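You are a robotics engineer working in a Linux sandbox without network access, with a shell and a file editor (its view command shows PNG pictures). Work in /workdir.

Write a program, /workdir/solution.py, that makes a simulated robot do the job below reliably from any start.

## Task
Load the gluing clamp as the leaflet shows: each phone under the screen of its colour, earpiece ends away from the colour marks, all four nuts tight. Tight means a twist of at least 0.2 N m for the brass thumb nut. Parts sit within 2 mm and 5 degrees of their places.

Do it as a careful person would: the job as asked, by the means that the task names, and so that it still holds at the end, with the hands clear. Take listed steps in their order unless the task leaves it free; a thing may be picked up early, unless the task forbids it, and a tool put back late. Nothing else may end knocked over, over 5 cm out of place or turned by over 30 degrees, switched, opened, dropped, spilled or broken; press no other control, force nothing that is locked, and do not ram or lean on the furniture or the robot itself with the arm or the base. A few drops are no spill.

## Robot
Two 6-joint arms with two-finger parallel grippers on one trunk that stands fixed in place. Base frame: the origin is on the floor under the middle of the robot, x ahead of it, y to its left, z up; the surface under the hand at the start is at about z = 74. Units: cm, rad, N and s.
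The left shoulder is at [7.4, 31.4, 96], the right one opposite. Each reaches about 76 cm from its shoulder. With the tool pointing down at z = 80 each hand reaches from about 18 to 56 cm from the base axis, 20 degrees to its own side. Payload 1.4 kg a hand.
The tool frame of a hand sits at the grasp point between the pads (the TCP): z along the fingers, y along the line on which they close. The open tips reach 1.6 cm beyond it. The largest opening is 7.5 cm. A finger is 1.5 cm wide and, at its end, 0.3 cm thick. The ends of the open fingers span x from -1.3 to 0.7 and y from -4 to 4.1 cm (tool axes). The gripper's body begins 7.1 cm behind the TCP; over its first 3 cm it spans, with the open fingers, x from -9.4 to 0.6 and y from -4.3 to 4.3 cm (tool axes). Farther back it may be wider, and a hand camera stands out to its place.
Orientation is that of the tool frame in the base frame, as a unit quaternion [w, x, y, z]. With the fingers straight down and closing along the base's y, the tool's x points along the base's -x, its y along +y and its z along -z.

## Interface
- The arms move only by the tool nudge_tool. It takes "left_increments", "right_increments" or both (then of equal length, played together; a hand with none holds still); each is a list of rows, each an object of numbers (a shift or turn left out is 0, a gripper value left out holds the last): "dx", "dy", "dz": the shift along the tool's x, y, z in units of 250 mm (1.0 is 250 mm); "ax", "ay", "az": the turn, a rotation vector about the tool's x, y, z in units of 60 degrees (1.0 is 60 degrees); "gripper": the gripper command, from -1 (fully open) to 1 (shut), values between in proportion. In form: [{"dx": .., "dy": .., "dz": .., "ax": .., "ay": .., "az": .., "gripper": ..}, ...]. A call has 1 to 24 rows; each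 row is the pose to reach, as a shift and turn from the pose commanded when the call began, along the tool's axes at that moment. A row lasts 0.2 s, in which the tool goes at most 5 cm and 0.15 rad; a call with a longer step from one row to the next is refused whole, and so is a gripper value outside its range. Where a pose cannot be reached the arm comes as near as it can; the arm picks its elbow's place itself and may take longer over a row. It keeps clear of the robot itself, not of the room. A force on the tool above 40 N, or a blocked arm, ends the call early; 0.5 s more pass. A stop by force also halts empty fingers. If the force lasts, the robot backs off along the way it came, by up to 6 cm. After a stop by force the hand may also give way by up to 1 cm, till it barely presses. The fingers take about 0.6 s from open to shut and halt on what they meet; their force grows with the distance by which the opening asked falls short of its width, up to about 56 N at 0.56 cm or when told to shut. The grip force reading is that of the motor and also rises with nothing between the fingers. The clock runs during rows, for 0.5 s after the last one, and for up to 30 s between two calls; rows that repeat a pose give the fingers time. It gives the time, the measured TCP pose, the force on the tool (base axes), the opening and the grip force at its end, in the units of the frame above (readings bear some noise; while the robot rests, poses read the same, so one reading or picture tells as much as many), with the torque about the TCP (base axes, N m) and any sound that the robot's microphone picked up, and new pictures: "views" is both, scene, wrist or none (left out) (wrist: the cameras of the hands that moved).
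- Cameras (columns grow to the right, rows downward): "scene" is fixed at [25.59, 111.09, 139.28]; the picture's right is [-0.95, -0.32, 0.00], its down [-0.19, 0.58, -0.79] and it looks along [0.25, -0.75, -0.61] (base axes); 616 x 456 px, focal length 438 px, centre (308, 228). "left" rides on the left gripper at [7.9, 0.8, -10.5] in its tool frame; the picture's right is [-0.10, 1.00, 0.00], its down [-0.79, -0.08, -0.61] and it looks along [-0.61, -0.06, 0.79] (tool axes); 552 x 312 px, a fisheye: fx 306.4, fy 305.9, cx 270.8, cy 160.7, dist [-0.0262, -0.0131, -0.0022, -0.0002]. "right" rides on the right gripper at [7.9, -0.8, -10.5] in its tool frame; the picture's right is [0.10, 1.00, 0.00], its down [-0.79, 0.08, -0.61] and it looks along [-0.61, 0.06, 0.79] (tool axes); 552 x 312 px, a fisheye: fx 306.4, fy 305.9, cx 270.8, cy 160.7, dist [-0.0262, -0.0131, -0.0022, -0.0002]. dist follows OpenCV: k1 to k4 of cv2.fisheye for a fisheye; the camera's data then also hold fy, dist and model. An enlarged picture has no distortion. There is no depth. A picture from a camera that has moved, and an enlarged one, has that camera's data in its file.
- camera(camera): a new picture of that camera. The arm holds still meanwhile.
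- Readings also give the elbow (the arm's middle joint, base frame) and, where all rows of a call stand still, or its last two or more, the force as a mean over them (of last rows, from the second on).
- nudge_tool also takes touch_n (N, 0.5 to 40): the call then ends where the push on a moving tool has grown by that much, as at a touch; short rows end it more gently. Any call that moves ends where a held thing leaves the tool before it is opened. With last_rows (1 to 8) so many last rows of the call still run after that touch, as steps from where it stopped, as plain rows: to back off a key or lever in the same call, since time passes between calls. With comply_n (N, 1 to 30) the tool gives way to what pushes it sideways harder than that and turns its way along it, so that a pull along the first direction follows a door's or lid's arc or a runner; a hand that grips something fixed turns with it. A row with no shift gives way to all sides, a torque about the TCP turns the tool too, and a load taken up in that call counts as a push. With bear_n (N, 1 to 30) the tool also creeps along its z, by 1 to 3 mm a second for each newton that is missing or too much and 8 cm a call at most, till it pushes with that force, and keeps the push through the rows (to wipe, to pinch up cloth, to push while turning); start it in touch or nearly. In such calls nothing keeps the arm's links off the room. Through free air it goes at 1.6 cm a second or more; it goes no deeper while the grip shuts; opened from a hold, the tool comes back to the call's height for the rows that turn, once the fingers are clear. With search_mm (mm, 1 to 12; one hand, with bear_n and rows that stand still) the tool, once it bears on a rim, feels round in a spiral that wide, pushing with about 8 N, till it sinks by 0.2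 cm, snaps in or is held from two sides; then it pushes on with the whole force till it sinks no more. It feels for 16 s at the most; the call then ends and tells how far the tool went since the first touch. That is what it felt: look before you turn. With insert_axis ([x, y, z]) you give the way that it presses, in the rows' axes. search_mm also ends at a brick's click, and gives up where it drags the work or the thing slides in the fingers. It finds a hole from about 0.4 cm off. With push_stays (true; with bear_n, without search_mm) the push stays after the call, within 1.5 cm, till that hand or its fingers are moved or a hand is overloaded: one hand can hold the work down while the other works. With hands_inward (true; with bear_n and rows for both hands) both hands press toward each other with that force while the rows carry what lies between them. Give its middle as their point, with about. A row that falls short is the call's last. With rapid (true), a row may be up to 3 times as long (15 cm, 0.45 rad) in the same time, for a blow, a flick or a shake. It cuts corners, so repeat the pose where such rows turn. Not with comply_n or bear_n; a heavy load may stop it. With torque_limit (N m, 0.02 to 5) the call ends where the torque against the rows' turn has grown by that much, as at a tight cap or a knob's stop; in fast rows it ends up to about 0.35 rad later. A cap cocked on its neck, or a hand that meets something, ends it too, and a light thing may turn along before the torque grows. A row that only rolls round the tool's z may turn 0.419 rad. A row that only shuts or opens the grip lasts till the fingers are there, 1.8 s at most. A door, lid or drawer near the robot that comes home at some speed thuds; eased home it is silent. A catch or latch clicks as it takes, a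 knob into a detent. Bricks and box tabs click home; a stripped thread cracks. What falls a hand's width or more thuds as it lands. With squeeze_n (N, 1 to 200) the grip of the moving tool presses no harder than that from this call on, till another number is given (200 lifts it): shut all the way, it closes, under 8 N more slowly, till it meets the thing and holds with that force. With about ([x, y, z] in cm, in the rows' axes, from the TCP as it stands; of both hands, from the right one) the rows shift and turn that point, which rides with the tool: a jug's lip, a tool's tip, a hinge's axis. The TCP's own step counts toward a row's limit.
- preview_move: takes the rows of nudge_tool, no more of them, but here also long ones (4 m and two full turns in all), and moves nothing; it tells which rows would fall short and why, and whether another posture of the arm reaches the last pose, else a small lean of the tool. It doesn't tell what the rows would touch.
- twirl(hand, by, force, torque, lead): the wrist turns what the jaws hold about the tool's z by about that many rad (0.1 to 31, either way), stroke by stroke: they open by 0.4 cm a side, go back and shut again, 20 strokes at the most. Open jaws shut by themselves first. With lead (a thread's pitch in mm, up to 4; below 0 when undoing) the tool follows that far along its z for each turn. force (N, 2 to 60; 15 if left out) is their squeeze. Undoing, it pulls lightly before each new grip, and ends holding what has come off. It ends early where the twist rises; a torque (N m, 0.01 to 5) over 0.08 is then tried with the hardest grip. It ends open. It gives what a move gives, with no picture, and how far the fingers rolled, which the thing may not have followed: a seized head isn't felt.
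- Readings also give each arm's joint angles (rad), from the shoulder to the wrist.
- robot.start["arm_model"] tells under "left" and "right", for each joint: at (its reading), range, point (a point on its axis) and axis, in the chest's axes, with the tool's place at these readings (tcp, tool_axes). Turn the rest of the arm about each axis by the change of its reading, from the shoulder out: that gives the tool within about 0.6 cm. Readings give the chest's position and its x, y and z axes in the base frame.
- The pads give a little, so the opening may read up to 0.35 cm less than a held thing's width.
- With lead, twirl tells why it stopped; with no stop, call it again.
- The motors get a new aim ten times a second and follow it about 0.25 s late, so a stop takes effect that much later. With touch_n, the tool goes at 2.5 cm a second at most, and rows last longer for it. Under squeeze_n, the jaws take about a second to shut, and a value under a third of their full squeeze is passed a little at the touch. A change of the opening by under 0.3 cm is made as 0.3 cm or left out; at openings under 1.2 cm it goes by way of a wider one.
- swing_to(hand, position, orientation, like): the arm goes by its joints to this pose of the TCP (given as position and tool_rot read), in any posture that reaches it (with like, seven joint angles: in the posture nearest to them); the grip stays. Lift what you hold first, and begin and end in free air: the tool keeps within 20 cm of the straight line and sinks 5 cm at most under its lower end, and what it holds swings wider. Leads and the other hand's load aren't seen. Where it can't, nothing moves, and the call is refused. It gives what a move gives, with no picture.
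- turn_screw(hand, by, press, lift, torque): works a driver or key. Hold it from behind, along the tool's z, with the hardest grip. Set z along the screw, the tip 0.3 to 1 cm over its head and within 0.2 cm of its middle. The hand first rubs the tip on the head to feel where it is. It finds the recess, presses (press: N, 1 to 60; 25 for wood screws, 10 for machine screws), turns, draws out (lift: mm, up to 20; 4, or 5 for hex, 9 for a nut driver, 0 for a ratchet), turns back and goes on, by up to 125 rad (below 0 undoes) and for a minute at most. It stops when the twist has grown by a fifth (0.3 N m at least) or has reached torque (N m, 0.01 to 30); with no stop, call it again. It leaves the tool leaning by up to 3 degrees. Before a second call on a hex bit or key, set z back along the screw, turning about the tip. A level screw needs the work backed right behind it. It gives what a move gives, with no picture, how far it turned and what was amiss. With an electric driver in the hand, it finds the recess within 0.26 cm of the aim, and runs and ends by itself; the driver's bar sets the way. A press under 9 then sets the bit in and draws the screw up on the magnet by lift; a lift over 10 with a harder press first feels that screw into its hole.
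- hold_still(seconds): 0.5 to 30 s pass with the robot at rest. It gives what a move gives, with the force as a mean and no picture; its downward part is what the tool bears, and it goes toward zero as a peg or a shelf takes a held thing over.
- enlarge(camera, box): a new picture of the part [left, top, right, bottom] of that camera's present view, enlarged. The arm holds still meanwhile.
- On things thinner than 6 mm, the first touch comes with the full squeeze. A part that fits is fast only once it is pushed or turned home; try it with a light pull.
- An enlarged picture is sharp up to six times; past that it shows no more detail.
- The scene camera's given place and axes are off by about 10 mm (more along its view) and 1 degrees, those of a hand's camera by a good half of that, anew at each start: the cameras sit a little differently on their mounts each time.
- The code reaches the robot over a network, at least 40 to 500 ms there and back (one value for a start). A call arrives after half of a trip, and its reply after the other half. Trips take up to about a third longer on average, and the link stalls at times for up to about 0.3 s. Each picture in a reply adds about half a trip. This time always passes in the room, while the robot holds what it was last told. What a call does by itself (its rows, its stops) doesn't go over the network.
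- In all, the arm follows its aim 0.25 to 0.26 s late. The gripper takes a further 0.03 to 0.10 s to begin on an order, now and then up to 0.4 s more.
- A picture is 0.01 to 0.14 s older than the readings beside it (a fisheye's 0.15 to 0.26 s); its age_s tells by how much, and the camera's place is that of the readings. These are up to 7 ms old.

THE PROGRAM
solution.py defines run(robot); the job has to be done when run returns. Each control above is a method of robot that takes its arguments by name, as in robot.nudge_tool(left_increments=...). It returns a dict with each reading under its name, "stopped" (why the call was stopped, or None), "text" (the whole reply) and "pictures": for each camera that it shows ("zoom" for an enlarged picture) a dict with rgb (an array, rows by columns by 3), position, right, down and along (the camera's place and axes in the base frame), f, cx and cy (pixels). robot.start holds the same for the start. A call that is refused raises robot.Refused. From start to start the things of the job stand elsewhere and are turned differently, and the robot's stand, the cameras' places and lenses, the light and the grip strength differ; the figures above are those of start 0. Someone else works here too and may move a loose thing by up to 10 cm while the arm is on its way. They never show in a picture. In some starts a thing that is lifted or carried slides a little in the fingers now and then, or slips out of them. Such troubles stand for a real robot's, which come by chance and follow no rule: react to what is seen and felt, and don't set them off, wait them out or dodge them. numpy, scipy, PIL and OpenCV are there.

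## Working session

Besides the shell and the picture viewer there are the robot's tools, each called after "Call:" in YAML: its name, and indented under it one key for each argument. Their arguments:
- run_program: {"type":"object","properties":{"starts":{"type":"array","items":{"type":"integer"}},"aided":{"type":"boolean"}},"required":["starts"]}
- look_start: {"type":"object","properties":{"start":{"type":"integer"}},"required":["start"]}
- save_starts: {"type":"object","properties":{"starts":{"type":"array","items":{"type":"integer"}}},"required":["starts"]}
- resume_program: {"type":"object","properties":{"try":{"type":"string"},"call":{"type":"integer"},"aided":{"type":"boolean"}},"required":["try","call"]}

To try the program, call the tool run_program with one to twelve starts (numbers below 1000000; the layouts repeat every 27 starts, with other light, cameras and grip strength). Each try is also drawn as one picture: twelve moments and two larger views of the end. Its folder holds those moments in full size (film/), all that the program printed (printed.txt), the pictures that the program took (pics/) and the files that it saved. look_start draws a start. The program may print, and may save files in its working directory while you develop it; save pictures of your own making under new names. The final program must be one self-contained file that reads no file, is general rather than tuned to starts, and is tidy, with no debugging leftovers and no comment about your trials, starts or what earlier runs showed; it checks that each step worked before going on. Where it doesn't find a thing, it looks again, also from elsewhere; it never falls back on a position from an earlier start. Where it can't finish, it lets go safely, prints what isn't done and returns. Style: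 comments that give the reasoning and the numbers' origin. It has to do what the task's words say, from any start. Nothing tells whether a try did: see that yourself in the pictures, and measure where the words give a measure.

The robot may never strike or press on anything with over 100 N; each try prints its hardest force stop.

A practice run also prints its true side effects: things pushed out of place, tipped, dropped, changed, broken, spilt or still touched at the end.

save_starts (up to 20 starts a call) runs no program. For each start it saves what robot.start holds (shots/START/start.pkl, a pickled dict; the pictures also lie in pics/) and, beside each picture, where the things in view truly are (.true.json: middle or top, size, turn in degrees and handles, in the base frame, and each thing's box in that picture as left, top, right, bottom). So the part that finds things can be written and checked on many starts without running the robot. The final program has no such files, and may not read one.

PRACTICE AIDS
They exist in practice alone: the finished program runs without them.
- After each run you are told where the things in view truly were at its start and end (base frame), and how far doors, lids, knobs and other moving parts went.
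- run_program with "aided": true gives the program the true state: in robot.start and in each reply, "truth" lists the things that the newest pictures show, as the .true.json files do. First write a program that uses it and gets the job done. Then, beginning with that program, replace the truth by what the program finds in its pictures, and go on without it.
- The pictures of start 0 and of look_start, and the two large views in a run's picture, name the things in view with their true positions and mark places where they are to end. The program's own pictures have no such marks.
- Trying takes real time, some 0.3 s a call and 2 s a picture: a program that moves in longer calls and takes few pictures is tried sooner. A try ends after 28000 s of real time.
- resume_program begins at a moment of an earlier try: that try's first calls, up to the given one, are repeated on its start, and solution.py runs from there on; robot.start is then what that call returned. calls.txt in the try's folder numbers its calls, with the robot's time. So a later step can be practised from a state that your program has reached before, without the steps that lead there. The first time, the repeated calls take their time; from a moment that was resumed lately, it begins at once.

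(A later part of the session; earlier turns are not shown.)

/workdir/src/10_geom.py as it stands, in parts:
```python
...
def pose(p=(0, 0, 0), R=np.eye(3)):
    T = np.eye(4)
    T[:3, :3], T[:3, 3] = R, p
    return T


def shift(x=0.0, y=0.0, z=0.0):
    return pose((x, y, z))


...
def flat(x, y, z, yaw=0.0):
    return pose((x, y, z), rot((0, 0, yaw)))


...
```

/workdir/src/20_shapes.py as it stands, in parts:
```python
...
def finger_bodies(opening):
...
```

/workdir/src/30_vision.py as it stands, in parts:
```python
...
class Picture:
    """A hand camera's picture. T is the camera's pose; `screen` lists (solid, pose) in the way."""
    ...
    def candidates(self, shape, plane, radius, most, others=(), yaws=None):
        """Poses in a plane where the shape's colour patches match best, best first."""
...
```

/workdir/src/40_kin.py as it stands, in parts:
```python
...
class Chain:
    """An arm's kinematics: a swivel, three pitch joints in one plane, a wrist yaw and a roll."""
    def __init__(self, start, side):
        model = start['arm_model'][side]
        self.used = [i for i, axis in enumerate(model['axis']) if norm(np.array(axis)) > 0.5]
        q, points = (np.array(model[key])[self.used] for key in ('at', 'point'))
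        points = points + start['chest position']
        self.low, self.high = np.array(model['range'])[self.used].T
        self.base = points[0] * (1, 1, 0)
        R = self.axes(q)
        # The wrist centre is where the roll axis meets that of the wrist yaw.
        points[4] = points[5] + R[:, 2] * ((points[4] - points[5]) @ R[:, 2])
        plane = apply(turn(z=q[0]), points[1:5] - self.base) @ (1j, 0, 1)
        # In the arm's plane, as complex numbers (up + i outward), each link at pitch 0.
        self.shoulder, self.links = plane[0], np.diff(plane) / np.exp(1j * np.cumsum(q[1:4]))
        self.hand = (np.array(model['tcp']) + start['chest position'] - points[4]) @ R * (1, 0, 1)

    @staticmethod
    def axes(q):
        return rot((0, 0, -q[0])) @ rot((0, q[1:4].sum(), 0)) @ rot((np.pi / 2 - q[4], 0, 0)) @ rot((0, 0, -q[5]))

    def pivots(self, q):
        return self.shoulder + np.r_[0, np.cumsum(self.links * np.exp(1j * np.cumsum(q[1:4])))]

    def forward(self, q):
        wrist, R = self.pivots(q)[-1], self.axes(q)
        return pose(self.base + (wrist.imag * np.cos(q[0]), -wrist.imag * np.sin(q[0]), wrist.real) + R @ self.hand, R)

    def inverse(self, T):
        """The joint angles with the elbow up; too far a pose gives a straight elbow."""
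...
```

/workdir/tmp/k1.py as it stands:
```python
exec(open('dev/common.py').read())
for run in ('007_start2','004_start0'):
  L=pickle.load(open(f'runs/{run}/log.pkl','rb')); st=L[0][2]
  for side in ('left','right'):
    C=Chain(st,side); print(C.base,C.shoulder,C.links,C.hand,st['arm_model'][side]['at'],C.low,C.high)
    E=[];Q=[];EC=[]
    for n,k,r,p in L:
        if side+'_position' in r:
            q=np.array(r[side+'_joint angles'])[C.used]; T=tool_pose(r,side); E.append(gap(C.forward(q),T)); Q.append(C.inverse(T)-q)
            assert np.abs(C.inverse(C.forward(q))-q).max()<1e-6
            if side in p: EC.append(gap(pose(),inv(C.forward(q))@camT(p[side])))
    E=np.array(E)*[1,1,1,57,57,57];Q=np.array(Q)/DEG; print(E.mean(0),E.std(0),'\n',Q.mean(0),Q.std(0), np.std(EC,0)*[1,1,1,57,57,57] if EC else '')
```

```bash
cd /workdir; python3 - <<'EOF'
s=open('src/40_kin.py').read()
s=s.replace('''        q, points = (np.array(model[key])[self.used] for key in ('at', 'point'))
        points = points + start['chest position']
        self.low, self.high = np.array(model['range'])[self.used].T
''','''        # One arm counts its swivel, wrist yaw and roll the other way round.
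        mirror = -np.sign(model['axis'][0][2])
        self.sense = np.array([mirror, 1, 1, 1, mirror, mirror])
        q, points = self.angles(model['at']), np.array(model['point'])[self.used] + start['chest position']
        self.low, self.high = np.sort([self.angles(end) for end in np.array(model['range']).T], axis=0)
''')
s=s.replace('''    @staticmethod
    def axes(q):''','''    def angles(self, reading):
        middle = np.array([0, 0, 0, 0, np.pi / 2, 0])
        return middle + self.sense * (np.array(reading)[self.used] - middle)

    @staticmethod
    def axes(q):''')
open('src/40_kin.py','w').write(s)
EOF
sed -i "s/q=np.array(r\[side+'_joint angles'\])\[C.used\]/q=C.angles(r[side+'_joint angles'])/" tmp/k1.py; python3 tmp/k1.py | grep -v '^\[ *6'
cat > tmp/k2.py <<'EOF'
exec(open('dev/common.py').read())
mounts=pickle.load(open('tmp/mounts.pkl','rb')); FB=finger_bodies(7.49)
def bedviews(run,idx,s,Tb):
    L=pickle.load(open(f'runs/{run}/log.pkl','rb')); C=Chain(L[0][2],'left'); M=mounts[s,'left']; out=[]
    for i in idx:
        q=C.angles(L[i][2]['left_joint angles']); Tt=C.forward(q); ds=[L[i][3]['left']]; j=i+1
        while j<len(L) and 'zoom' in L[j][3]: ds.append(L[j][3]['zoom']); j+=1
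        P=[Picture(d,Tt@M,np.array([147,168,156.]),[(b,Tt) for b in FB]) for d in ds]
        c=P[0].candidates(BED,Tb,6,1,yaws=np.arange(-10,10)*DEG)
        if not c: print('none',i); continue
        f=fit(P[:1],BED,c[0],.8,(2,.1)); f2=fit(P,BED,f.T,.1,(2,.1)); print(run,i,q,'%.2f %.2f'%(f.share,f2.share),gap(f.T,f2.T)*[1,1,1,57,57,57])
        if f2.share>.6: out.append((q,inv(Tt)@f2.T))
    return C,out
Tb=shift(51.7,30,75.6)
C,O=bedviews('004_start0',(2,8,11,14,20,25),0,Tb); O+=bedviews('005_start0',(3,4,9,23),0,Tb)[1]
pickle.dump(O,open('tmp/O0.pkl','wb'))
for mode in range(4):
    def true(q,x):
        d=x[:6].copy(); pv=C.pivots(q); tip=np.hypot(*(C.forward(q)[:2,3]-C.base[:2]))
        if mode>=1: d[1:4]+=x[6:9]*((pv[3].imag+tip)/2-pv[:3].imag)/30
        return C.forward(q+d)@(pose(R=rot(x[9:12])) if mode>=2 else np.eye(4))@(shift(*x[12:15]) if mode>=3 else np.eye(4))
    def res(x):
        B=flat(x[15],x[16],75.6,x[17]); return np.concatenate([gap(B,true(q,x)@T)*[1,1,1,20,20,20] for q,T in O]+[x[:15]*np.r_[[1]*6,[3]*3,[10]*3,[.3]*3]])
    o=least_squares(res,np.r_[np.zeros(15),51.7,30,0]); print(mode,o.x[:12]/DEG,o.x[12:],'rms',np.sqrt((o.fun[:-15].reshape(-1,6)**2).mean(0))*[1,1,1,2.9,2.9,2.9])
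# pulses
L=pickle.load(open('runs/009_start0/log.pkl','rb')); rec=pickle.load(open('runs/009_start0/rec.pkl','rb')); x=o.x; B=flat(x[15],x[16],75.6,x[17]); M=mounts[0,'left']; Q=[];QR=[]
for js,q0,d,q1,i in rec:
    q=C.angles(L[i-1][2]['left_joint angles']); Tt=true(q,x); p=Picture(L[i][3]['zoom'],Tt@M,None,[(b,Tt) for b in FB])
    f=fit([p],BED,B,.5,(2,.1)); Q.append(C.inverse(B@inv(f.T)@C.forward(q+x[:6]))); QR.append(q)
Q=np.array(Q);QR=np.array(QR); print('reading-vs-camera sd',np.std(Q-QR,0)/DEG)
for j in range(6):
    D=sorted((r[2][j]/DEG,(Q[k,j]-Q[k-1,j])/DEG,(QR[k,j]-QR[k-1,j])/DEG) for k,r in enumerate(rec) if j in r[0] and k>0)
    print('J',j+1,' '.join('%.2f:%.2f(%.2f)'%x for x in D))
EOF
python3 tmp/k2.py
```

```text
[-0.008  0.001  0.002  0.004 -0.006  0.008] [0.028 0.03  0.026 0.061 0.069 0.064] 
 [-0.001 -0.022  0.032 -0.012  0.005  0.004] [0.041 0.063 0.085 0.078 0.062 0.062] [0.036 0.028 0.03  0.063 0.054 0.047]
[-0.019 -0.005  0.003 -0.007 -0.03  -0.014] [0.022 0.02  0.019 0.045 0.067 0.058] 
 [-0.    -0.068  0.062 -0.026 -0.013 -0.015] [0.043 0.063 0.06  0.044 0.045 0.07 ] [0.068 0.023 0.029 0.029 0.066 0.029]
[-0.004  0.017 -0.021  0.019  0.003  0.024] [0.026 0.03  0.03  0.057 0.072 0.061] 
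 [-0.016  0.007  0.038 -0.04   0.02   0.006] [0.042 0.06  0.087 0.081 0.059 0.062] [0.044 0.065 0.029 0.053 0.045 0.037]
[-0.015 -0.047 -0.034 -0.103  0.171 -0.003] [0.006 0.005 0.002 0.007 0.007 0.   ] 
 [ 0.058  0.085 -0.012  0.121  0.056  0.055] [0.011 0.006 0.008 0.011 0.    0.011] 
004_start0 2 [-0.002  0.698  1.253  1.169  1.56  -0.012] 0.88 0.53 [ 0.032  0.026 -0.013 -0.193 -0.095 -0.067]
004_start0 8 [-0.164  0.951  0.96   1.21   1.564 -0.148] 0.94 0.59 [ 0.004  0.003 -0.016 -0.083 -0.055 -0.009]
004_start0 11 [0.164 0.955 0.951 1.215 1.557 0.15 ] 0.98 0.75 [ 0.02   0.005  0.014 -0.212 -0.243 -0.056]
004_start0 14 [-0.18   0.827  1.187  1.162  1.564  1.372] 0.84 0.83 [-0.07  -0.019  0.049 -0.2    0.1   -0.385]
004_start0 20 [ 0.178  0.82   1.194  1.159  1.56  -1.368] 0.96 0.88 [-0.047  0.008  0.033  0.181  0.087  0.371]
004_start0 25 [ 0.01   0.539  1.656  0.979  1.564 -0.016] 0.91 0.91 [ 0.018 -0.017 -0.004 -0.023  0.047 -0.211]
005_start0 3 [-0.002  0.7    1.253  1.169  1.56  -0.012] 0.88 0.88 [ 0.     0.    -0.    -0.001 -0.002 -0.   ]
005_start0 4 [-0.002  0.686  1.662  0.651  1.559 -0.012] 0.95 0.41 [ 0.006 -0.006 -0.006  0.019 -0.024  0.026]
005_start0 9 [-0.002  0.578  1.58   0.824  1.559 -0.012] 0.94 0.94 [-0.     0.     0.    -0.    -0.001 -0.   ]
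005_start0 23 [-0.194  1.059  0.654  1.466  1.592 -0.182] 0.88 0.59 [ 0.    -0.001  0.001  0.004  0.016  0.007]
0 [ 0.002 -1.77   3.73   0.663  1.834 -4.074 -0.    -0.    -0.    -0.    -0.    -0.   ] [-0.    -0.     0.    49.918 30.988  0.016] rms [0.134 0.228 0.088 0.335 0.274 0.161]
1 [ 0.002 -3.719  4.965  0.143  1.841 -4.024  0.961 -0.189 -1.957 -0.    -0.     0.   ] [-0.    -0.    -0.    49.636 31.001  0.017] rms [0.131 0.205 0.078 0.327 0.297 0.161]
2 [ 0.001 -4.063  4.662 -0.182  1.725 -4.045  1.242  0.036 -1.584 -0.141  0.588  0.044] [ 0.    -0.    -0.    49.846 30.962  0.016] rms [0.107 0.18  0.098 0.158 0.204 0.177]
3 [ 0.    -1.425  1.539  1.692  1.761 -4.678  0.442 -0.178 -0.253 -0.126  0.379  0.058] [ 0.312 -0.052  0.294 50.347 30.927  0.005] rms [0.09  0.073 0.088 0.212 0.151 0.17 ]
reading-vs-camera sd [0.064 0.037 0.06  0.054 0.043 0.039]
J 1 -0.90:-0.01(0.06) -0.88:-0.00(0.00) -0.86:-0.04(0.00) -0.81:-0.00(0.00) -0.80:-0.00(0.00) -0.79:-0.14(0.00) -0.74:0.00(0.00) -0.72:-0.02(-0.11) -0.68:-0.04(0.00) -0.68:-0.05(0.00) -0.61:-0.03(-0.11) -0.59:0.00(-0.06) -0.52:-0.00(0.00) -0.51:-0.00(-0.11) 0.45:0.00(0.00) 0.46:-0.00(0.00) 0.48:0.00(0.00) 0.53:-0.00(0.00) 0.54:0.00(0.00) 0.54:0.00(0.00) 0.55:-0.00(0.00) 0.56:0.01(0.00) 0.59:0.00(0.00) 0.62:0.00(-0.11) 0.62:0.00(-0.11) 0.68:-0.00(0.00) 0.71:0.00(0.00) 0.73:-0.00(0.00) 0.80:0.00(0.00) 0.81:-0.00(-0.06) 0.85:-0.00(0.11) 0.87:0.00(0.00) 0.88:0.00(0.00) 0.92:0.03(0.00) 0.96:-0.00(0.11)
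J 2 -4.16:-0.18(-0.23) -4.13:-0.57(-0.52) -3.88:-0.55(-0.52) -3.86:-0.14(-0.11) -3.80:-0.19(-0.23) -3.80:-0.17(-0.17) -3.62:-0.01(0.00) -3.55:-0.01(0.00) -3.49:0.00(0.00) -3.47:-0.11(-0.11) -3.45:-0.00(0.00) -3.25:-0.01(0.00) -3.13:-0.31(-0.29) -3.00:-0.01(0.00) -2.95:-0.02(0.00) -2.82:-0.00(0.00) -2.81:-0.01(0.00) -2.76:-0.01(0.00) -2.59:-0.01(0.00) -2.50:-0.00(0.00) -2.46:-0.00(0.00) -2.38:-0.00(0.00) -2.33:-0.00(0.00) -2.13:-0.00(0.00) -2.08:-0.01(0.00) 2.39:0.01(0.11) 2.52:0.16(0.11) 2.87:-0.00(0.00) 3.14:0.32(0.34) 3.16:0.16(0.17) 3.33:0.05(0.00) 3.63:0.40(0.40) 3.83:0.97(0.92) 4.01:0.79(0.69) 4.12:0.89(0.80)
J 3 -2.76:-0.93(-1.03) -2.71:-1.04(-1.20) -2.56:-0.78(-0.92) -2.45:-0.34(-0.40) -2.44:-0.29(-0.40) -2.43:-0.69(-0.69) -2.33:-0.45(-0.52) -2.28:-0.00(0.00) -2.23:-0.16(-0.23) -2.16:-0.17(-0.23) -1.94:-0.38(-0.40) -1.92:-0.15(-0.17) -1.84:-0.26(-0.17) -1.83:-0.16(-0.23) -1.79:-0.27(-0.17) -1.74:-0.04(-0.11) -1.70:-0.01(0.00) -1.66:-0.01(0.00) -1.66:-0.01(-0.11) -1.66:-0.05(0.00) -1.59:-0.53(-0.57) -1.29:0.01(0.00) 1.29:0.00(0.00) 1.55:0.10(0.23) 1.70:0.62(0.63) 1.82:0.52(0.63) 1.85:0.51(0.57) 2.03:0.15(0.06) 2.06:0.82(0.92) 2.18:0.16(0.34) 2.38:0.88(0.92) 2.47:0.94(1.09) 2.50:0.18(0.17) 2.56:0.80(0.80) 2.75:0.39(0.52) 2.79:0.79(0.80)
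J 4 -1.96:-0.45(-0.29) -1.96:-0.58(-0.57) -1.79:-0.33(-0.29) -1.78:-0.24(-0.29) -1.62:-0.27(-0.29) -1.59:0.01(0.00) -1.56:-0.24(-0.29) -1.41:-0.02(-0.11) -1.37:-0.05(0.00) -1.31:-0.05(-0.06) -1.27:-0.12(-0.17) -1.22:-0.13(-0.11) -1.14:-0.03(0.00) -1.09:-0.12(-0.06) -1.07:0.01(-0.06) 0.92:0.00(0.00) 0.99:-0.00(0.11) 1.03:0.00(0.00) 1.07:0.02(0.00) 1.08:0.00(0.00) 1.11:0.03(0.06) 1.20:0.01(0.00) 1.27:0.36(0.29) 1.36:-0.00(0.00) 1.40:0.06(0.06) 1.46:0.07(0.06) 1.48:0.06(0.00) 1.58:-0.01(0.00) 1.71:0.15(0.17) 1.74:0.43(0.34) 1.76:0.01(0.11) 1.77:0.38(0.29) 1.81:0.36(0.29) 1.87:0.01(0.00) 1.91:0.50(0.46) 1.93:0.31(0.40)
J 5 -1.39:-0.02(0.00) -1.25:-0.01(-0.11) -1.17:0.00(0.00) -1.00:-0.03(0.11) -0.93:0.00(0.00) -0.92:-0.03(0.00) -0.84:0.00(-0.11) -0.84:-0.02(-0.11) -0.78:0.02(-0.11) -0.78:-0.01(0.00) -0.78:-0.00(-0.11) 0.74:0.00(0.00) 0.74:-0.01(0.00) 0.80:0.01(0.11) 0.88:-0.00(0.00) 0.92:-0.01(0.00) 0.97:0.01(0.00) 0.99:0.00(0.00) 1.00:0.03(0.00) 1.00:-0.02(0.11) 1.02:0.00(0.00) 1.04:0.02(0.11) 1.05:-0.01(0.00) 1.08:0.02(0.11) 1.12:0.01(0.00) 1.20:0.02(-0.11) 1.21:0.03(0.11) 1.29:0.04(0.00) 1.30:-0.00(0.00) 1.33:0.01(0.06) 1.34:0.01(0.00) 1.37:0.03(0.00) 1.42:0.15(0.11) 1.43:0.10(0.11) 1.48:0.08(0.11) 1.50:0.02(0.00)
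J 6 -1.77:-0.18(-0.11) -1.73:-0.04(-0.11) -1.66:-0.03(0.00) -1.65:-0.22(-0.29) -1.64:-0.07(-0.11) -1.58:-0.03(-0.06) -1.57:-0.04(0.00) -1.49:-0.08(-0.06) -1.41:-0.04(-0.11) -1.39:-0.00(-0.11) -1.36:0.00(0.00) -1.33:-0.00(0.00) -1.32:-0.07(0.00) -1.22:-0.05(0.00) -1.19:0.00(0.00) -1.14:0.00(0.00) -1.11:-0.00(0.00) -1.06:-0.00(0.00) -1.03:0.00(0.00) -1.00:-0.02(0.00) -0.97:-0.06(0.00) -0.92:-0.00(0.00) -0.92:-0.00(0.00) 0.98:-0.00(0.00) 1.00:-0.00(0.00) 1.04:0.00(0.00) 1.05:0.00(0.00) 1.30:0.07(0.11) 1.33:-0.00(0.00) 1.57:0.22(0.17) 1.64:0.09(0.11) 1.72:0.20(0.17) 1.85:0.28(0.29) 1.92:0.39(0.40) 1.95:0.27(0.29) 1.95:0.20(0.23)
```

```bash
cd /workdir; ls -la . src dev tools tmp runs | head -150
```

```text
.:
total 52
drwxr-xr-x 10 agent agent 4096 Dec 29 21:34 .
drwxr-xr-x 22 root  root  4096 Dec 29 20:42 ..
drwxr-xr-x  2 agent agent 4096 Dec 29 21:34 dev
drwxr-xr-x  2 agent agent 4096 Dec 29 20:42 pics
drwxr-xr-x 10 agent agent 4096 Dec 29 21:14 runs
drwxr-xr-x 16 agent agent 4096 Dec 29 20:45 shots
-rw-r--r--  1 agent agent 7478 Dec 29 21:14 solution.py
drwxr-xr-x  2 agent agent 4096 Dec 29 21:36 src
drwxr-xr-x  3 agent agent 4096 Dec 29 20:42 start0
drwxr-xr-x  2 agent agent 4096 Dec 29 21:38 tmp
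drwxr-xr-x  2 agent agent 4096 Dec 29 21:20 tools

dev:
total 80
drwxr-xr-x  2 agent agent 4096 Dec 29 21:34 .
drwxr-xr-x 10 agent agent 4096 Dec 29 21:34 ..
-rw-r--r--  1 agent agent 1550 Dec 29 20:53 arm2.py
-rw-r--r--  1 agent agent 2212 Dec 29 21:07 arm3.py
-rw-r--r--  1 agent agent 2828 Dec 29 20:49 base.py
-rw-r--r--  1 agent agent 1150 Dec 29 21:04 cam.py
-rw-r--r--  1 agent agent 1371 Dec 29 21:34 common.py
-rw-r--r--  1 agent agent 1065 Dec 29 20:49 e1.py
-rw-r--r--  1 agent agent 1598 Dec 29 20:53 e2.py
-rw-r--r--  1 agent agent 1219 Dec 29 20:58 e3.py
-rw-r--r--  1 agent agent  771 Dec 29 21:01 e4.py
-rw-r--r--  1 agent agent 1665 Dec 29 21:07 e5.py
-rw-r--r--  1 agent agent  614 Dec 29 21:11 e6.py
-rw-r--r--  1 agent agent  713 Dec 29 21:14 e7.py
-rw-r--r--  1 agent agent 6321 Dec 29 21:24 fit.py
-rw-r--r--  1 agent agent 3107 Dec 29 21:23 geo.py
-rw-r--r--  1 agent agent 4847 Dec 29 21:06 geo_bed.py
-rw-r--r--  1 agent agent 1725 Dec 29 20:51 kin.py

runs:
total 40
drwxr-xr-x 10 agent agent 4096 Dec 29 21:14 .
drwxr-xr-x 10 agent agent 4096 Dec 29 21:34 ..
drwxr-xr-x  4 agent agent 4096 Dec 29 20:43 001_start0
drwxr-xr-x  4 agent agent 4096 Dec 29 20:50 003_start0
drwxr-xr-x  4 agent agent 4096 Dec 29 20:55 004_start0
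drwxr-xr-x  4 agent agent 4096 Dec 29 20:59 005_start0
drwxr-xr-x  4 agent agent 4096 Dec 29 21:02 006_start0
drwxr-xr-x  4 agent agent 4096 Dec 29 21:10 007_start2
drwxr-xr-x  4 agent agent 4096 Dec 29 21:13 008_start2
drwxr-xr-x  4 agent agent 4096 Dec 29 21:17 009_start0

src:
total 44
drwxr-xr-x  2 agent agent  4096 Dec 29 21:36 .
drwxr-xr-x 10 agent agent  4096 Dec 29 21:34 ..
-rw-r--r--  1 agent agent  4203 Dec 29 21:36 10_geom.py
-rw-r--r--  1 agent agent  9914 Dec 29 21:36 20_shapes.py
-rw-r--r--  1 agent agent 10949 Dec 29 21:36 30_vision.py
-rw-r--r--  1 agent agent  3141 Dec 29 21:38 40_kin.py

tmp:
total 9140
drwxr-xr-x  2 agent agent    4096 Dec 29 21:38 .
drwxr-xr-x 10 agent agent    4096 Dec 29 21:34 ..
-rw-r--r--  1 agent agent    1562 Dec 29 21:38 O0.pkl
-rw-r--r--  1 agent agent 5963834 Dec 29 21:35 a.png
-rw-r--r--  1 agent agent  341654 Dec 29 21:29 b.png
-rw-r--r--  1 agent agent     717 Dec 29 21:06 bedpar.pkl
-rw-r--r--  1 agent agent  316986 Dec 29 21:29 c.png
-rw-r--r--  1 agent agent 2633611 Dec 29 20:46 d.png
-rw-r--r--  1 agent agent     416 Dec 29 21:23 g1.py
-rw-r--r--  1 agent agent    2087 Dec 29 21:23 g2.py
-rw-r--r--  1 agent agent    1124 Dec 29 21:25 g3.py
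-rw-r--r--  1 agent agent     503 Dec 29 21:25 g4.py
-rw-r--r--  1 agent agent    2935 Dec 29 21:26 g5.py
-rw-r--r--  1 agent agent    1456 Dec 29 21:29 g6.py
-rw-r--r--  1 agent agent    2187 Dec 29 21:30 g7.py
-rw-r--r--  1 agent agent     768 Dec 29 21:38 k1.py
-rw-r--r--  1 agent agent    2370 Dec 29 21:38 k2.py
-rw-r--r--  1 agent agent    4781 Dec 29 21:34 mounts.pkl
-rw-r--r--  1 agent agent   13113 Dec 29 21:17 o.pkl
-rw-r--r--  1 agent agent     922 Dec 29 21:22 r1.py
-rw-r--r--  1 agent agent    1252 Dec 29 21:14 t.py
-rw-r--r--  1 agent agent     828 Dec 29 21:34 v1.py
-rw-r--r--  1 agent agent    1003 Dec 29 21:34 v2.py

tools:
total 24
drwxr-xr-x  2 agent agent 4096 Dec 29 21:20 .
drwxr-xr-x 10 agent agent 4096 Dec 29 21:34 ..
-rw-r--r--  1 agent agent  858 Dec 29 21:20 lp.py
-rw-r--r--  1 agent agent  683 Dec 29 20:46 mont.py
-rw-r--r--  1 agent agent 1097 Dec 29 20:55 plot.py
-rw-r--r--  1 agent agent  743 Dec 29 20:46 tab.py
```

```bash
cd /workdir; cat src/10_geom.py src/20_shapes.py
```

```text
import cv2
import numpy as np
from scipy.optimize import least_squares
from scipy.spatial import ConvexHull
from scipy.spatial.transform import Rotation

DEG = np.pi / 180
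UP = np.array([0.0, 0.0, 1.0])


# ---------------------------------------------------------------- geometry

def rot(vector):
    return cv2.Rodrigues(np.array(vector, float))[0]


def rotvec(R):
    return Rotation.from_matrix(R).as_rotvec()


def pose(p=(0, 0, 0), R=np.eye(3)):
    T = np.eye(4)
    T[:3, :3], T[:3, 3] = R, p
    return T


def shift(x=0.0, y=0.0, z=0.0):
    return pose((x, y, z))


def turn(x=0.0, y=0.0, z=0.0):
    return pose(R=rot((x, y, z)))


def flat(x, y, z, yaw=0.0):
    return pose((x, y, z), rot((0, 0, yaw)))


def inv(T):
    return pose(-T[:3, :3].T @ T[:3, 3], T[:3, :3].T)


def apply(T, points):
    return np.asarray(points, float) @ T[:3, :3].T + T[:3, 3]


def gap(A, B):
    """Shift and rotation vector that take pose A to pose B, in the axes both are given in."""
    return np.r_[B[:3, 3] - A[:3, 3], rotvec(B[:3, :3] @ A[:3, :3].T)]


def moved(T, d):
    return pose(T[:3, 3] + d[:3], rot(d[3:]) @ T[:3, :3])


def heading(T):
    return np.arctan2(T[1, 0], T[0, 0])


def slope(T):
    return np.arccos(np.clip(T[2, 2], -1, 1))


def wrap(angle, period=2 * np.pi):
    return (angle + period / 2) % period - period / 2


def norm(v):
    return np.linalg.norm(v, axis=-1)


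def unit(v):
    return v / np.maximum(norm(v), 1e-12)[..., None]


def ramp(x, zero, one):
    return np.clip((x - zero) / (one - zero), 0, 1)


def grid(u0, u1, v0, v1, step):
    """Cell centres that fill a rectangle."""
    u, v = [np.linspace(a, b, 2 * max(1, round(abs(b - a) / step)) + 1)[1::2] for a, b in ((u0, u1), (v0, v1))]
    return np.stack(np.meshgrid(u, v), -1).reshape(-1, 2)


def frame(a, b, width, step):
    """Points in a band of that width outside the rectangle of half sides a and b."""
    sides = [grid(-a, a, b, b + width, step), grid(a, a + width, -b, b, step)]
    return np.vstack(sides + [-s for s in sides])


def circle(radius, n=24, centre=(0, 0)):
    t = np.arange(n) * 2 * np.pi / n
    return radius * np.c_[np.cos(t), np.sin(t)] + centre


def prism(outline, z0, z1):
    return [(u, v, z) for u, v in outline for z in (z0, z1)]


CORNERS = [(su, sv) for su in (-1, 1) for sv in (-1, 1)]


def rounded(a, b, r=0.0):
    arc = np.linspace(0, np.pi / 2, 4 if r else 1)
    return [(su * (a - r + r * np.cos(t)), sv * (b - r + r * np.sin(t))) for su, sv in CORNERS for t in arc]


class Solid:
    """A convex body: it has an outline, and it hides what lies behind it."""

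    def __init__(self, vertices, tint=None, room=np.inf):
        self.vertices, self.tint, self.room = np.array(vertices, float), tint, room
        hull = ConvexHull(self.vertices)
        self.faces = hull.equations
        self.planes = np.unique(self.faces.round(6), axis=0)
        self.edges = np.array([(tri[k - 1], tri[k - 2], f, other[k])
                               for f, (tri, other) in enumerate(zip(hull.simplices, hull.neighbors))
                               for k in range(3)
                               if other[k] > f and self.faces[f, :3] @ self.faces[other[k], :3] < 1 - 1e-6])

    def outline(self, eye):
        """Ends and outward directions of the edges between faces turned to and from the eye."""
        front = self.faces[:, :3] @ eye + self.faces[:, 3] > 0
        a, b, f, g = self.edges[front[self.edges[:, 2]] != front[self.edges[:, 3]]].T
        return self.vertices[a], self.vertices[b], self.faces[f, :3] + self.faces[g, :3]

    def hides(self, eye, points, margin, far=1.0):
        """Whether the sight lines to the points, up to `far` times their length, pass through."""
        start = self.planes[:, :3] @ eye + self.planes[:, 3] - margin
        rate = (points - eye) @ self.planes[:, :3].T
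        t = -start / np.where(np.abs(rate) < 1e-9, 1e-9, rate)
        return np.where(rate < 0, t, 0).max(1).clip(0) < np.minimum(np.where(rate < 0, 99, t).min(1), far)

    def clearance(self, points):
        """A lower bound of each point's distance; below 0 inside."""
        return (points @ self.planes[:, :3].T + self.planes[:, 3]).max(1)


# ---------------------------------------------------------------- the parts

class Shape:
    """What a thing looks like. Its origin is the middle of its top face, u runs along it, w up."""

    def __init__(self, kind, half, thick, period=2 * np.pi):
        self.kind, self.half, self.thick, self.period = kind, np.array(half), thick, period
        self.solids, self.lines, self.patches = [], [], []

    def solid(self, vertices, tint=None, room=np.inf):
        """`room` is how far an edge is from the next one that it could be taken for."""
        self.solids.append(Solid(vertices, tint, room))

    def line(self, a, b, outward, tint, room=np.inf):
        """A printed edge, with more of the tint on its inner side."""
        self.lines.append((np.array(a, float), np.array(b, float), np.array(outward, float), tint, room))

    def rectangle(self, u0, u1, v0, v1, tint, room=np.inf, trim=0.1, w=0.02):
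        for u, out in ((u0, -1), (u1, 1)):
            self.line((u, v0 + trim, w), (u, v1 - trim, w), (out, 0, 0), tint, room)
        for v, out in ((v0, -1), (v1, 1)):
            self.line((u0 + trim, v, w), (u1 - trim, v, w), (0, out, 0), tint, room)

    def ring(self, centre, radius, tint, room=np.inf, w=0.0):
        for d in circle(1, 12):
            middle, side = np.r_[centre + radius * d, w], 0.24 * radius * np.array([-d[1], d[0], 0])
            self.line(middle - side, middle + side, (*d, 0), tint, room)

    def patch(self, colour, weight, points):
        """Points that show the colour class, or with a weight below 0 do not."""
        self.patches.append((colour, weight, np.c_[points, np.zeros(len(points))]))

    def edge_points(self, eye, step, blur):
        """Points along the edges that the eye sees, with direction, outward direction and tint."""
        edges = [(*line[:4], -1) for line in self.lines if line[4] > blur]
        for i, solid in enumerate(self.solids):
            if solid.tint and solid.room > blur:
                edges += [(*edge, solid.tint, i) for edge in zip(*solid.outline(eye))]
        a, b, out, tint, owner = map(np.array, zip(*edges))
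        count = np.floor(norm(b - a) / step + 0.7).astype(int)
        e = np.repeat(np.arange(len(a)), count)
        t = (np.arange(len(e)) - np.repeat(np.cumsum(count) - count, count) + 0.5) / count[e]
        points, keep = a[e] + t[:, None] * (b - a)[e], np.ones(len(e), bool)
        # An outline in front of another solid of the same thing has no contrast, so it goes too.
        far = np.where(owner[e] < 0, 0.985, 9.0)
        for i, solid in enumerate(self.solids):
            keep &= ~solid.hides(eye, points, 0.02, far) | (owner[e] == i)
        e = e[keep]
        return points[keep], unit(b - a)[e], out[e], tint[e]


# All sizes below are in cm and were measured in enlarged pictures of the parts.
COLOURS = ('white', 'gold', 'blue')
PHONE_HALF = {'white': (5.8, 2.8), 'gold': (6.2, 2.95), 'blue': (6.6, 3.1)}
NEST_V = {'white': 8.4, 'gold': 0.0, 'blue': -8.4}
STUD_U, STUD_V, STUD_TOP = 3.6, 13.3, 5.1
FACE = 0.35  # tool x of the fingers' side that faces the camera; the tip ends 1.3 behind it
RIM_TINT = {'white': 'light', 'gold': 'gold', 'blue': 'blue'}


def own_colour(shape, colour, points, weight):
    for other in ('gold', 'blue'):
        shape.patch(other, weight if other == colour else -weight / 2, points)


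def make_phone(colour):
    """u points to the earpiece end, which has the large board with the white chip."""
    a, b = PHONE_HALF[colour]
    shape = Shape('phone', (a, b), 0.8)
    shape.solid(prism(rounded(a, b), -0.8, 0), RIM_TINT[colour], 0.25)
    lip = [(0, 0), (0.15, 0), (0.08, 0.22), (0, 0.22)]
    for su, sv in CORNERS:
        shape.solid([(su * (a - d), sv * (b - s), z) for d, z in lip for s in (0, 1.73)], RIM_TINT[colour], 0.12)
        shape.solid([(su * (a - s), sv * (b - d), z) for d, z in lip for s in (0, 1.73)], RIM_TINT[colour], 0.12)
    # The print scales with the phone: battery, flex strip, large board, small board and chip.
    battery, strip, large, small, chip = np.array([
        (-0.694, 0.387, -0.370, 0.773), (-0.755, 0.425, -0.701, -0.479), (0.464, 0.869, -0.775, 0.774),
        (-0.888, -0.760, -0.739, 0.738), (0.539, 0.795, 0.087, 0.669)]) * (a, a, b, b)
    for box, tint in ((battery, 'dark'), (strip, 'gold'), (large, 'dark'), (small, 'dark'), (chip, 'light')):
        shape.rectangle(*box, tint)
    for inset, tint in ((0.242, 'dark'), (0.436, 'light')):
        shape.rectangle(inset - a, a - inset, inset - b, b - inset, tint, 0.19, 0.2)
    shape.patch('black', 1.0, grid(*battery, 0.3))
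    shape.patch('black', -0.4, grid(*chip, 0.3))
    shape.patch('black', -0.3, grid(*strip, 0.3))
    shape.patch('black', -0.3, frame(a + 0.2, b + 0.2, 0.5, 0.3))
    shape.patch('gold', 1.0, grid(*strip, 0.3))
    shape.patch('gold', -1.0, grid(*battery, 0.3))
    own_colour(shape, colour, frame(a - 0.2, b - 0.2, 0.16, 0.3), 0.4)
    return shape


def make_screen(colour):
    """u points to the earpiece slot; the other end has the round button."""
    a, b = np.array(PHONE_HALF[colour]) - 0.2
    shape = Shape('screen', (a, b), 0.3)
    shape.solid(prism(rounded(a, b), -0.3, 0), 'any', 0.27)
    display = (-0.7445 * a, 0.778 * a, -0.899 * b, 0.899 * b)
    shape.rectangle(*display, 'dark')
    shape.rectangle(0.873 * a, 0.899 * a, -0.24 * b, 0.24 * b, 'dark', 0.3, 0.03)
    shape.ring((-0.879 * a, 0), 0.165 * b, 'dark', 0.3, 0.02)
    bezel = np.vstack([grid(s * 0.8 * a, s * 0.98 * a, -0.95 * b, 0.95 * b, 0.3) for s in (-1, 1)])
    shape.patch('black', 1.0, grid(*display, 0.3))
    shape.patch('black', -0.7, bezel)
    shape.patch('black', -0.3, frame(a, b, 0.5, 0.3))
    own_colour(shape, colour, bezel, 0.6)
    shape.patch('mat', -0.5, bezel)
    return shape


def make_slab(kind, a, b, thick, corner, colour, tint):
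    shape = Shape(kind, (a, b), thick, np.pi)
    shape.solid(prism(rounded(a, b, corner), -thick, 0), tint)
    shape.patch(colour, 0.5, grid(-a, a, -b, b, 0.3))
    shape.patch(colour, 0.5, frame(a - 0.8, b - 0.8, 0.6, 0.3))
    shape.patch(colour, -1.0, frame(a + 0.3, b + 0.3, 0.7, 0.3))
    return shape


def make_bar():
    shape = make_slab('bar', 14.5, 1.1, 1.0, 0.25, 'red', 'red')
    for end in (-1, 1):
        shape.ring((end * STUD_V, 0), 0.475, 'any', 0.4)
        shape.patch('red', -0.3, grid(end * 14.9, end * 15.9, -1.1, 1.1, 0.3))
        shape.patch('red', 0.3, grid(end * 11.5, end * 14.3, -0.9, 0.9, 0.3))
    return shape


def make_nut():
    shape = Shape('nut', (1.3, 1.3), 1.4, 0)
    shape.solid(prism(circle(1.3), -0.9, 0), 'brass')
    shape.solid(prism(circle(0.8), -1.4, -0.9))
    shape.ring((0, 0), 0.42, 'any', 0.4)
    shape.patch('brass', 1.0, np.vstack([circle(r) for r in (0.65, 0.9, 1.15)]))
    shape.patch('brass', -1.0, np.vstack([circle(r) for r in (2.0, 2.3)]))
    return shape


def make_bed():
    """u points away from the colour marks."""
    shape = Shape('bed', (8.25, 14.5), 1.2)
    shape.rectangle(-8.25, 8.25, -14.5, 14.5, 'steel', 0.6, 0.8, 0)
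    stop = [(0, 0), (0.5, 0), (0.5, 0.4), (0.15, 0.4), (0, 0.25)]
    stops, around = [], []
    for colour, v in NEST_V.items():
        a, b = np.array(PHONE_HALF[colour]) + 0.04
        for su, sv in CORNERS:
            shape.solid([(su * (a + d), v + sv * (b + s), z) for d, z in stop for s in (-1.3, 0.5)], 'dark')
            shape.solid([(su * (a + s), v + sv * (b + d), z) for d, z in stop for s in (-1.3, 0)], 'dark')
            stops += [(su * (a + 0.25), v + sv * (b - s)) for s in (-0.25, 0.2, 0.6, 1.0)]
            stops += [(su * (a - s), v + sv * (b + 0.25)) for s in (0.2, 0.6, 1.0)]
            around += [(su * (a + 0.3), v + sv * (b - 2.0)), (su * (a - 2.1), v + sv * (b + 0.7))]
        shape.rectangle(-8.1, -7.5, v - 1.4, v + 1.4, RIM_TINT[colour], trim=0.05, w=0)
        if colour != 'white':
            shape.patch(colour, 0.3, grid(-8.0, -7.6, v - 1.2, v + 1.2, 0.3))
            shape.patch(colour, -0.3, grid(7.6, 8.0, v - 1.2, v + 1.2, 0.3))
    for su, sv in CORNERS:
        centre = (su * STUD_U, sv * STUD_V)
        shape.solid(prism(circle(0.4, 24, centre), 0, STUD_TOP - 0.24)
                    + [(*p, STUD_TOP) for p in circle(0.23, 24, centre)], 'any')
    shape.patch('dim', 1.0, stops)
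    shape.patch('dim', -1.0, around)
    shape.patch('mat', -0.4, frame(7.0, 12.8, 1.0, 0.5))
    shape.patch('mat', 0.4, grid(-10.5, -9.0, -14, 14, 0.5))
    return shape


def make_fingers(opening):
    """Both fingers in the tool frame: bodies that hide and collide, and the outline of the tips."""
    shape = Shape('fingers', (0, 0), 0)
    for side in (-1, 1):
        def at(x, y, z):
            return np.array((FACE + x, side * (opening / 2 + y), z))
        near, outer, far = at(0, 0, 1.6), at(0, 0.283, 1.6), at(-1.29, -0.02, 1.45)
        for a, b, out in ((near, outer, (0, 0, 1)), (near, far, (0, -side, 0)),
                          (far, at(-3.9, 0.11, -1.5), (0, -side, 0)), (outer, at(0, 0.6, -0.2), (0, side, 0))):
            shape.line(a + 0.08 * (b - a), b - 0.08 * (b - a), out, 'dark')
    return shape


def finger_bodies(opening):
    tip = [(0, 0, 1.6), (0, 0.3, 1.6), (-1.3, 0, 1.5), (-1.3, 0.3, 1.5)]
    neck = [(0, 0, -0.5), (0, 0.7, -0.5), (-3.1, 0, -0.5), (-3.1, 0.5, -0.5)]
    root = [(0, 0, -7), (0, 3.3, -7), (-8.7, 0, -7), (-8.7, 1.5, -7)]
    bodies = [Solid([(FACE + x, side * (opening / 2 + y), z) for x, y, z in part])
              for side in (-1, 1) for part in (tip + neck, neck + root)]
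    return bodies + [Solid(prism([(0.6, -9), (0.6, 9), (-9.4, -9), (-9.4, 9)], -12, -6.3))]


PHONE = {colour: make_phone(colour) for colour in COLOURS}
SCREEN = {colour: make_screen(colour) for colour in COLOURS}
PAD = make_slab('pad', 5.6, 2.6, 0.8, 0.4, 'orange', 'orange')
PLATEN = make_slab('platen', 5.7, 2.75, 0.8, 0.27, 'black', 'dark')
BAR, NUT, BED = make_bar(), make_nut(), make_bed()
```

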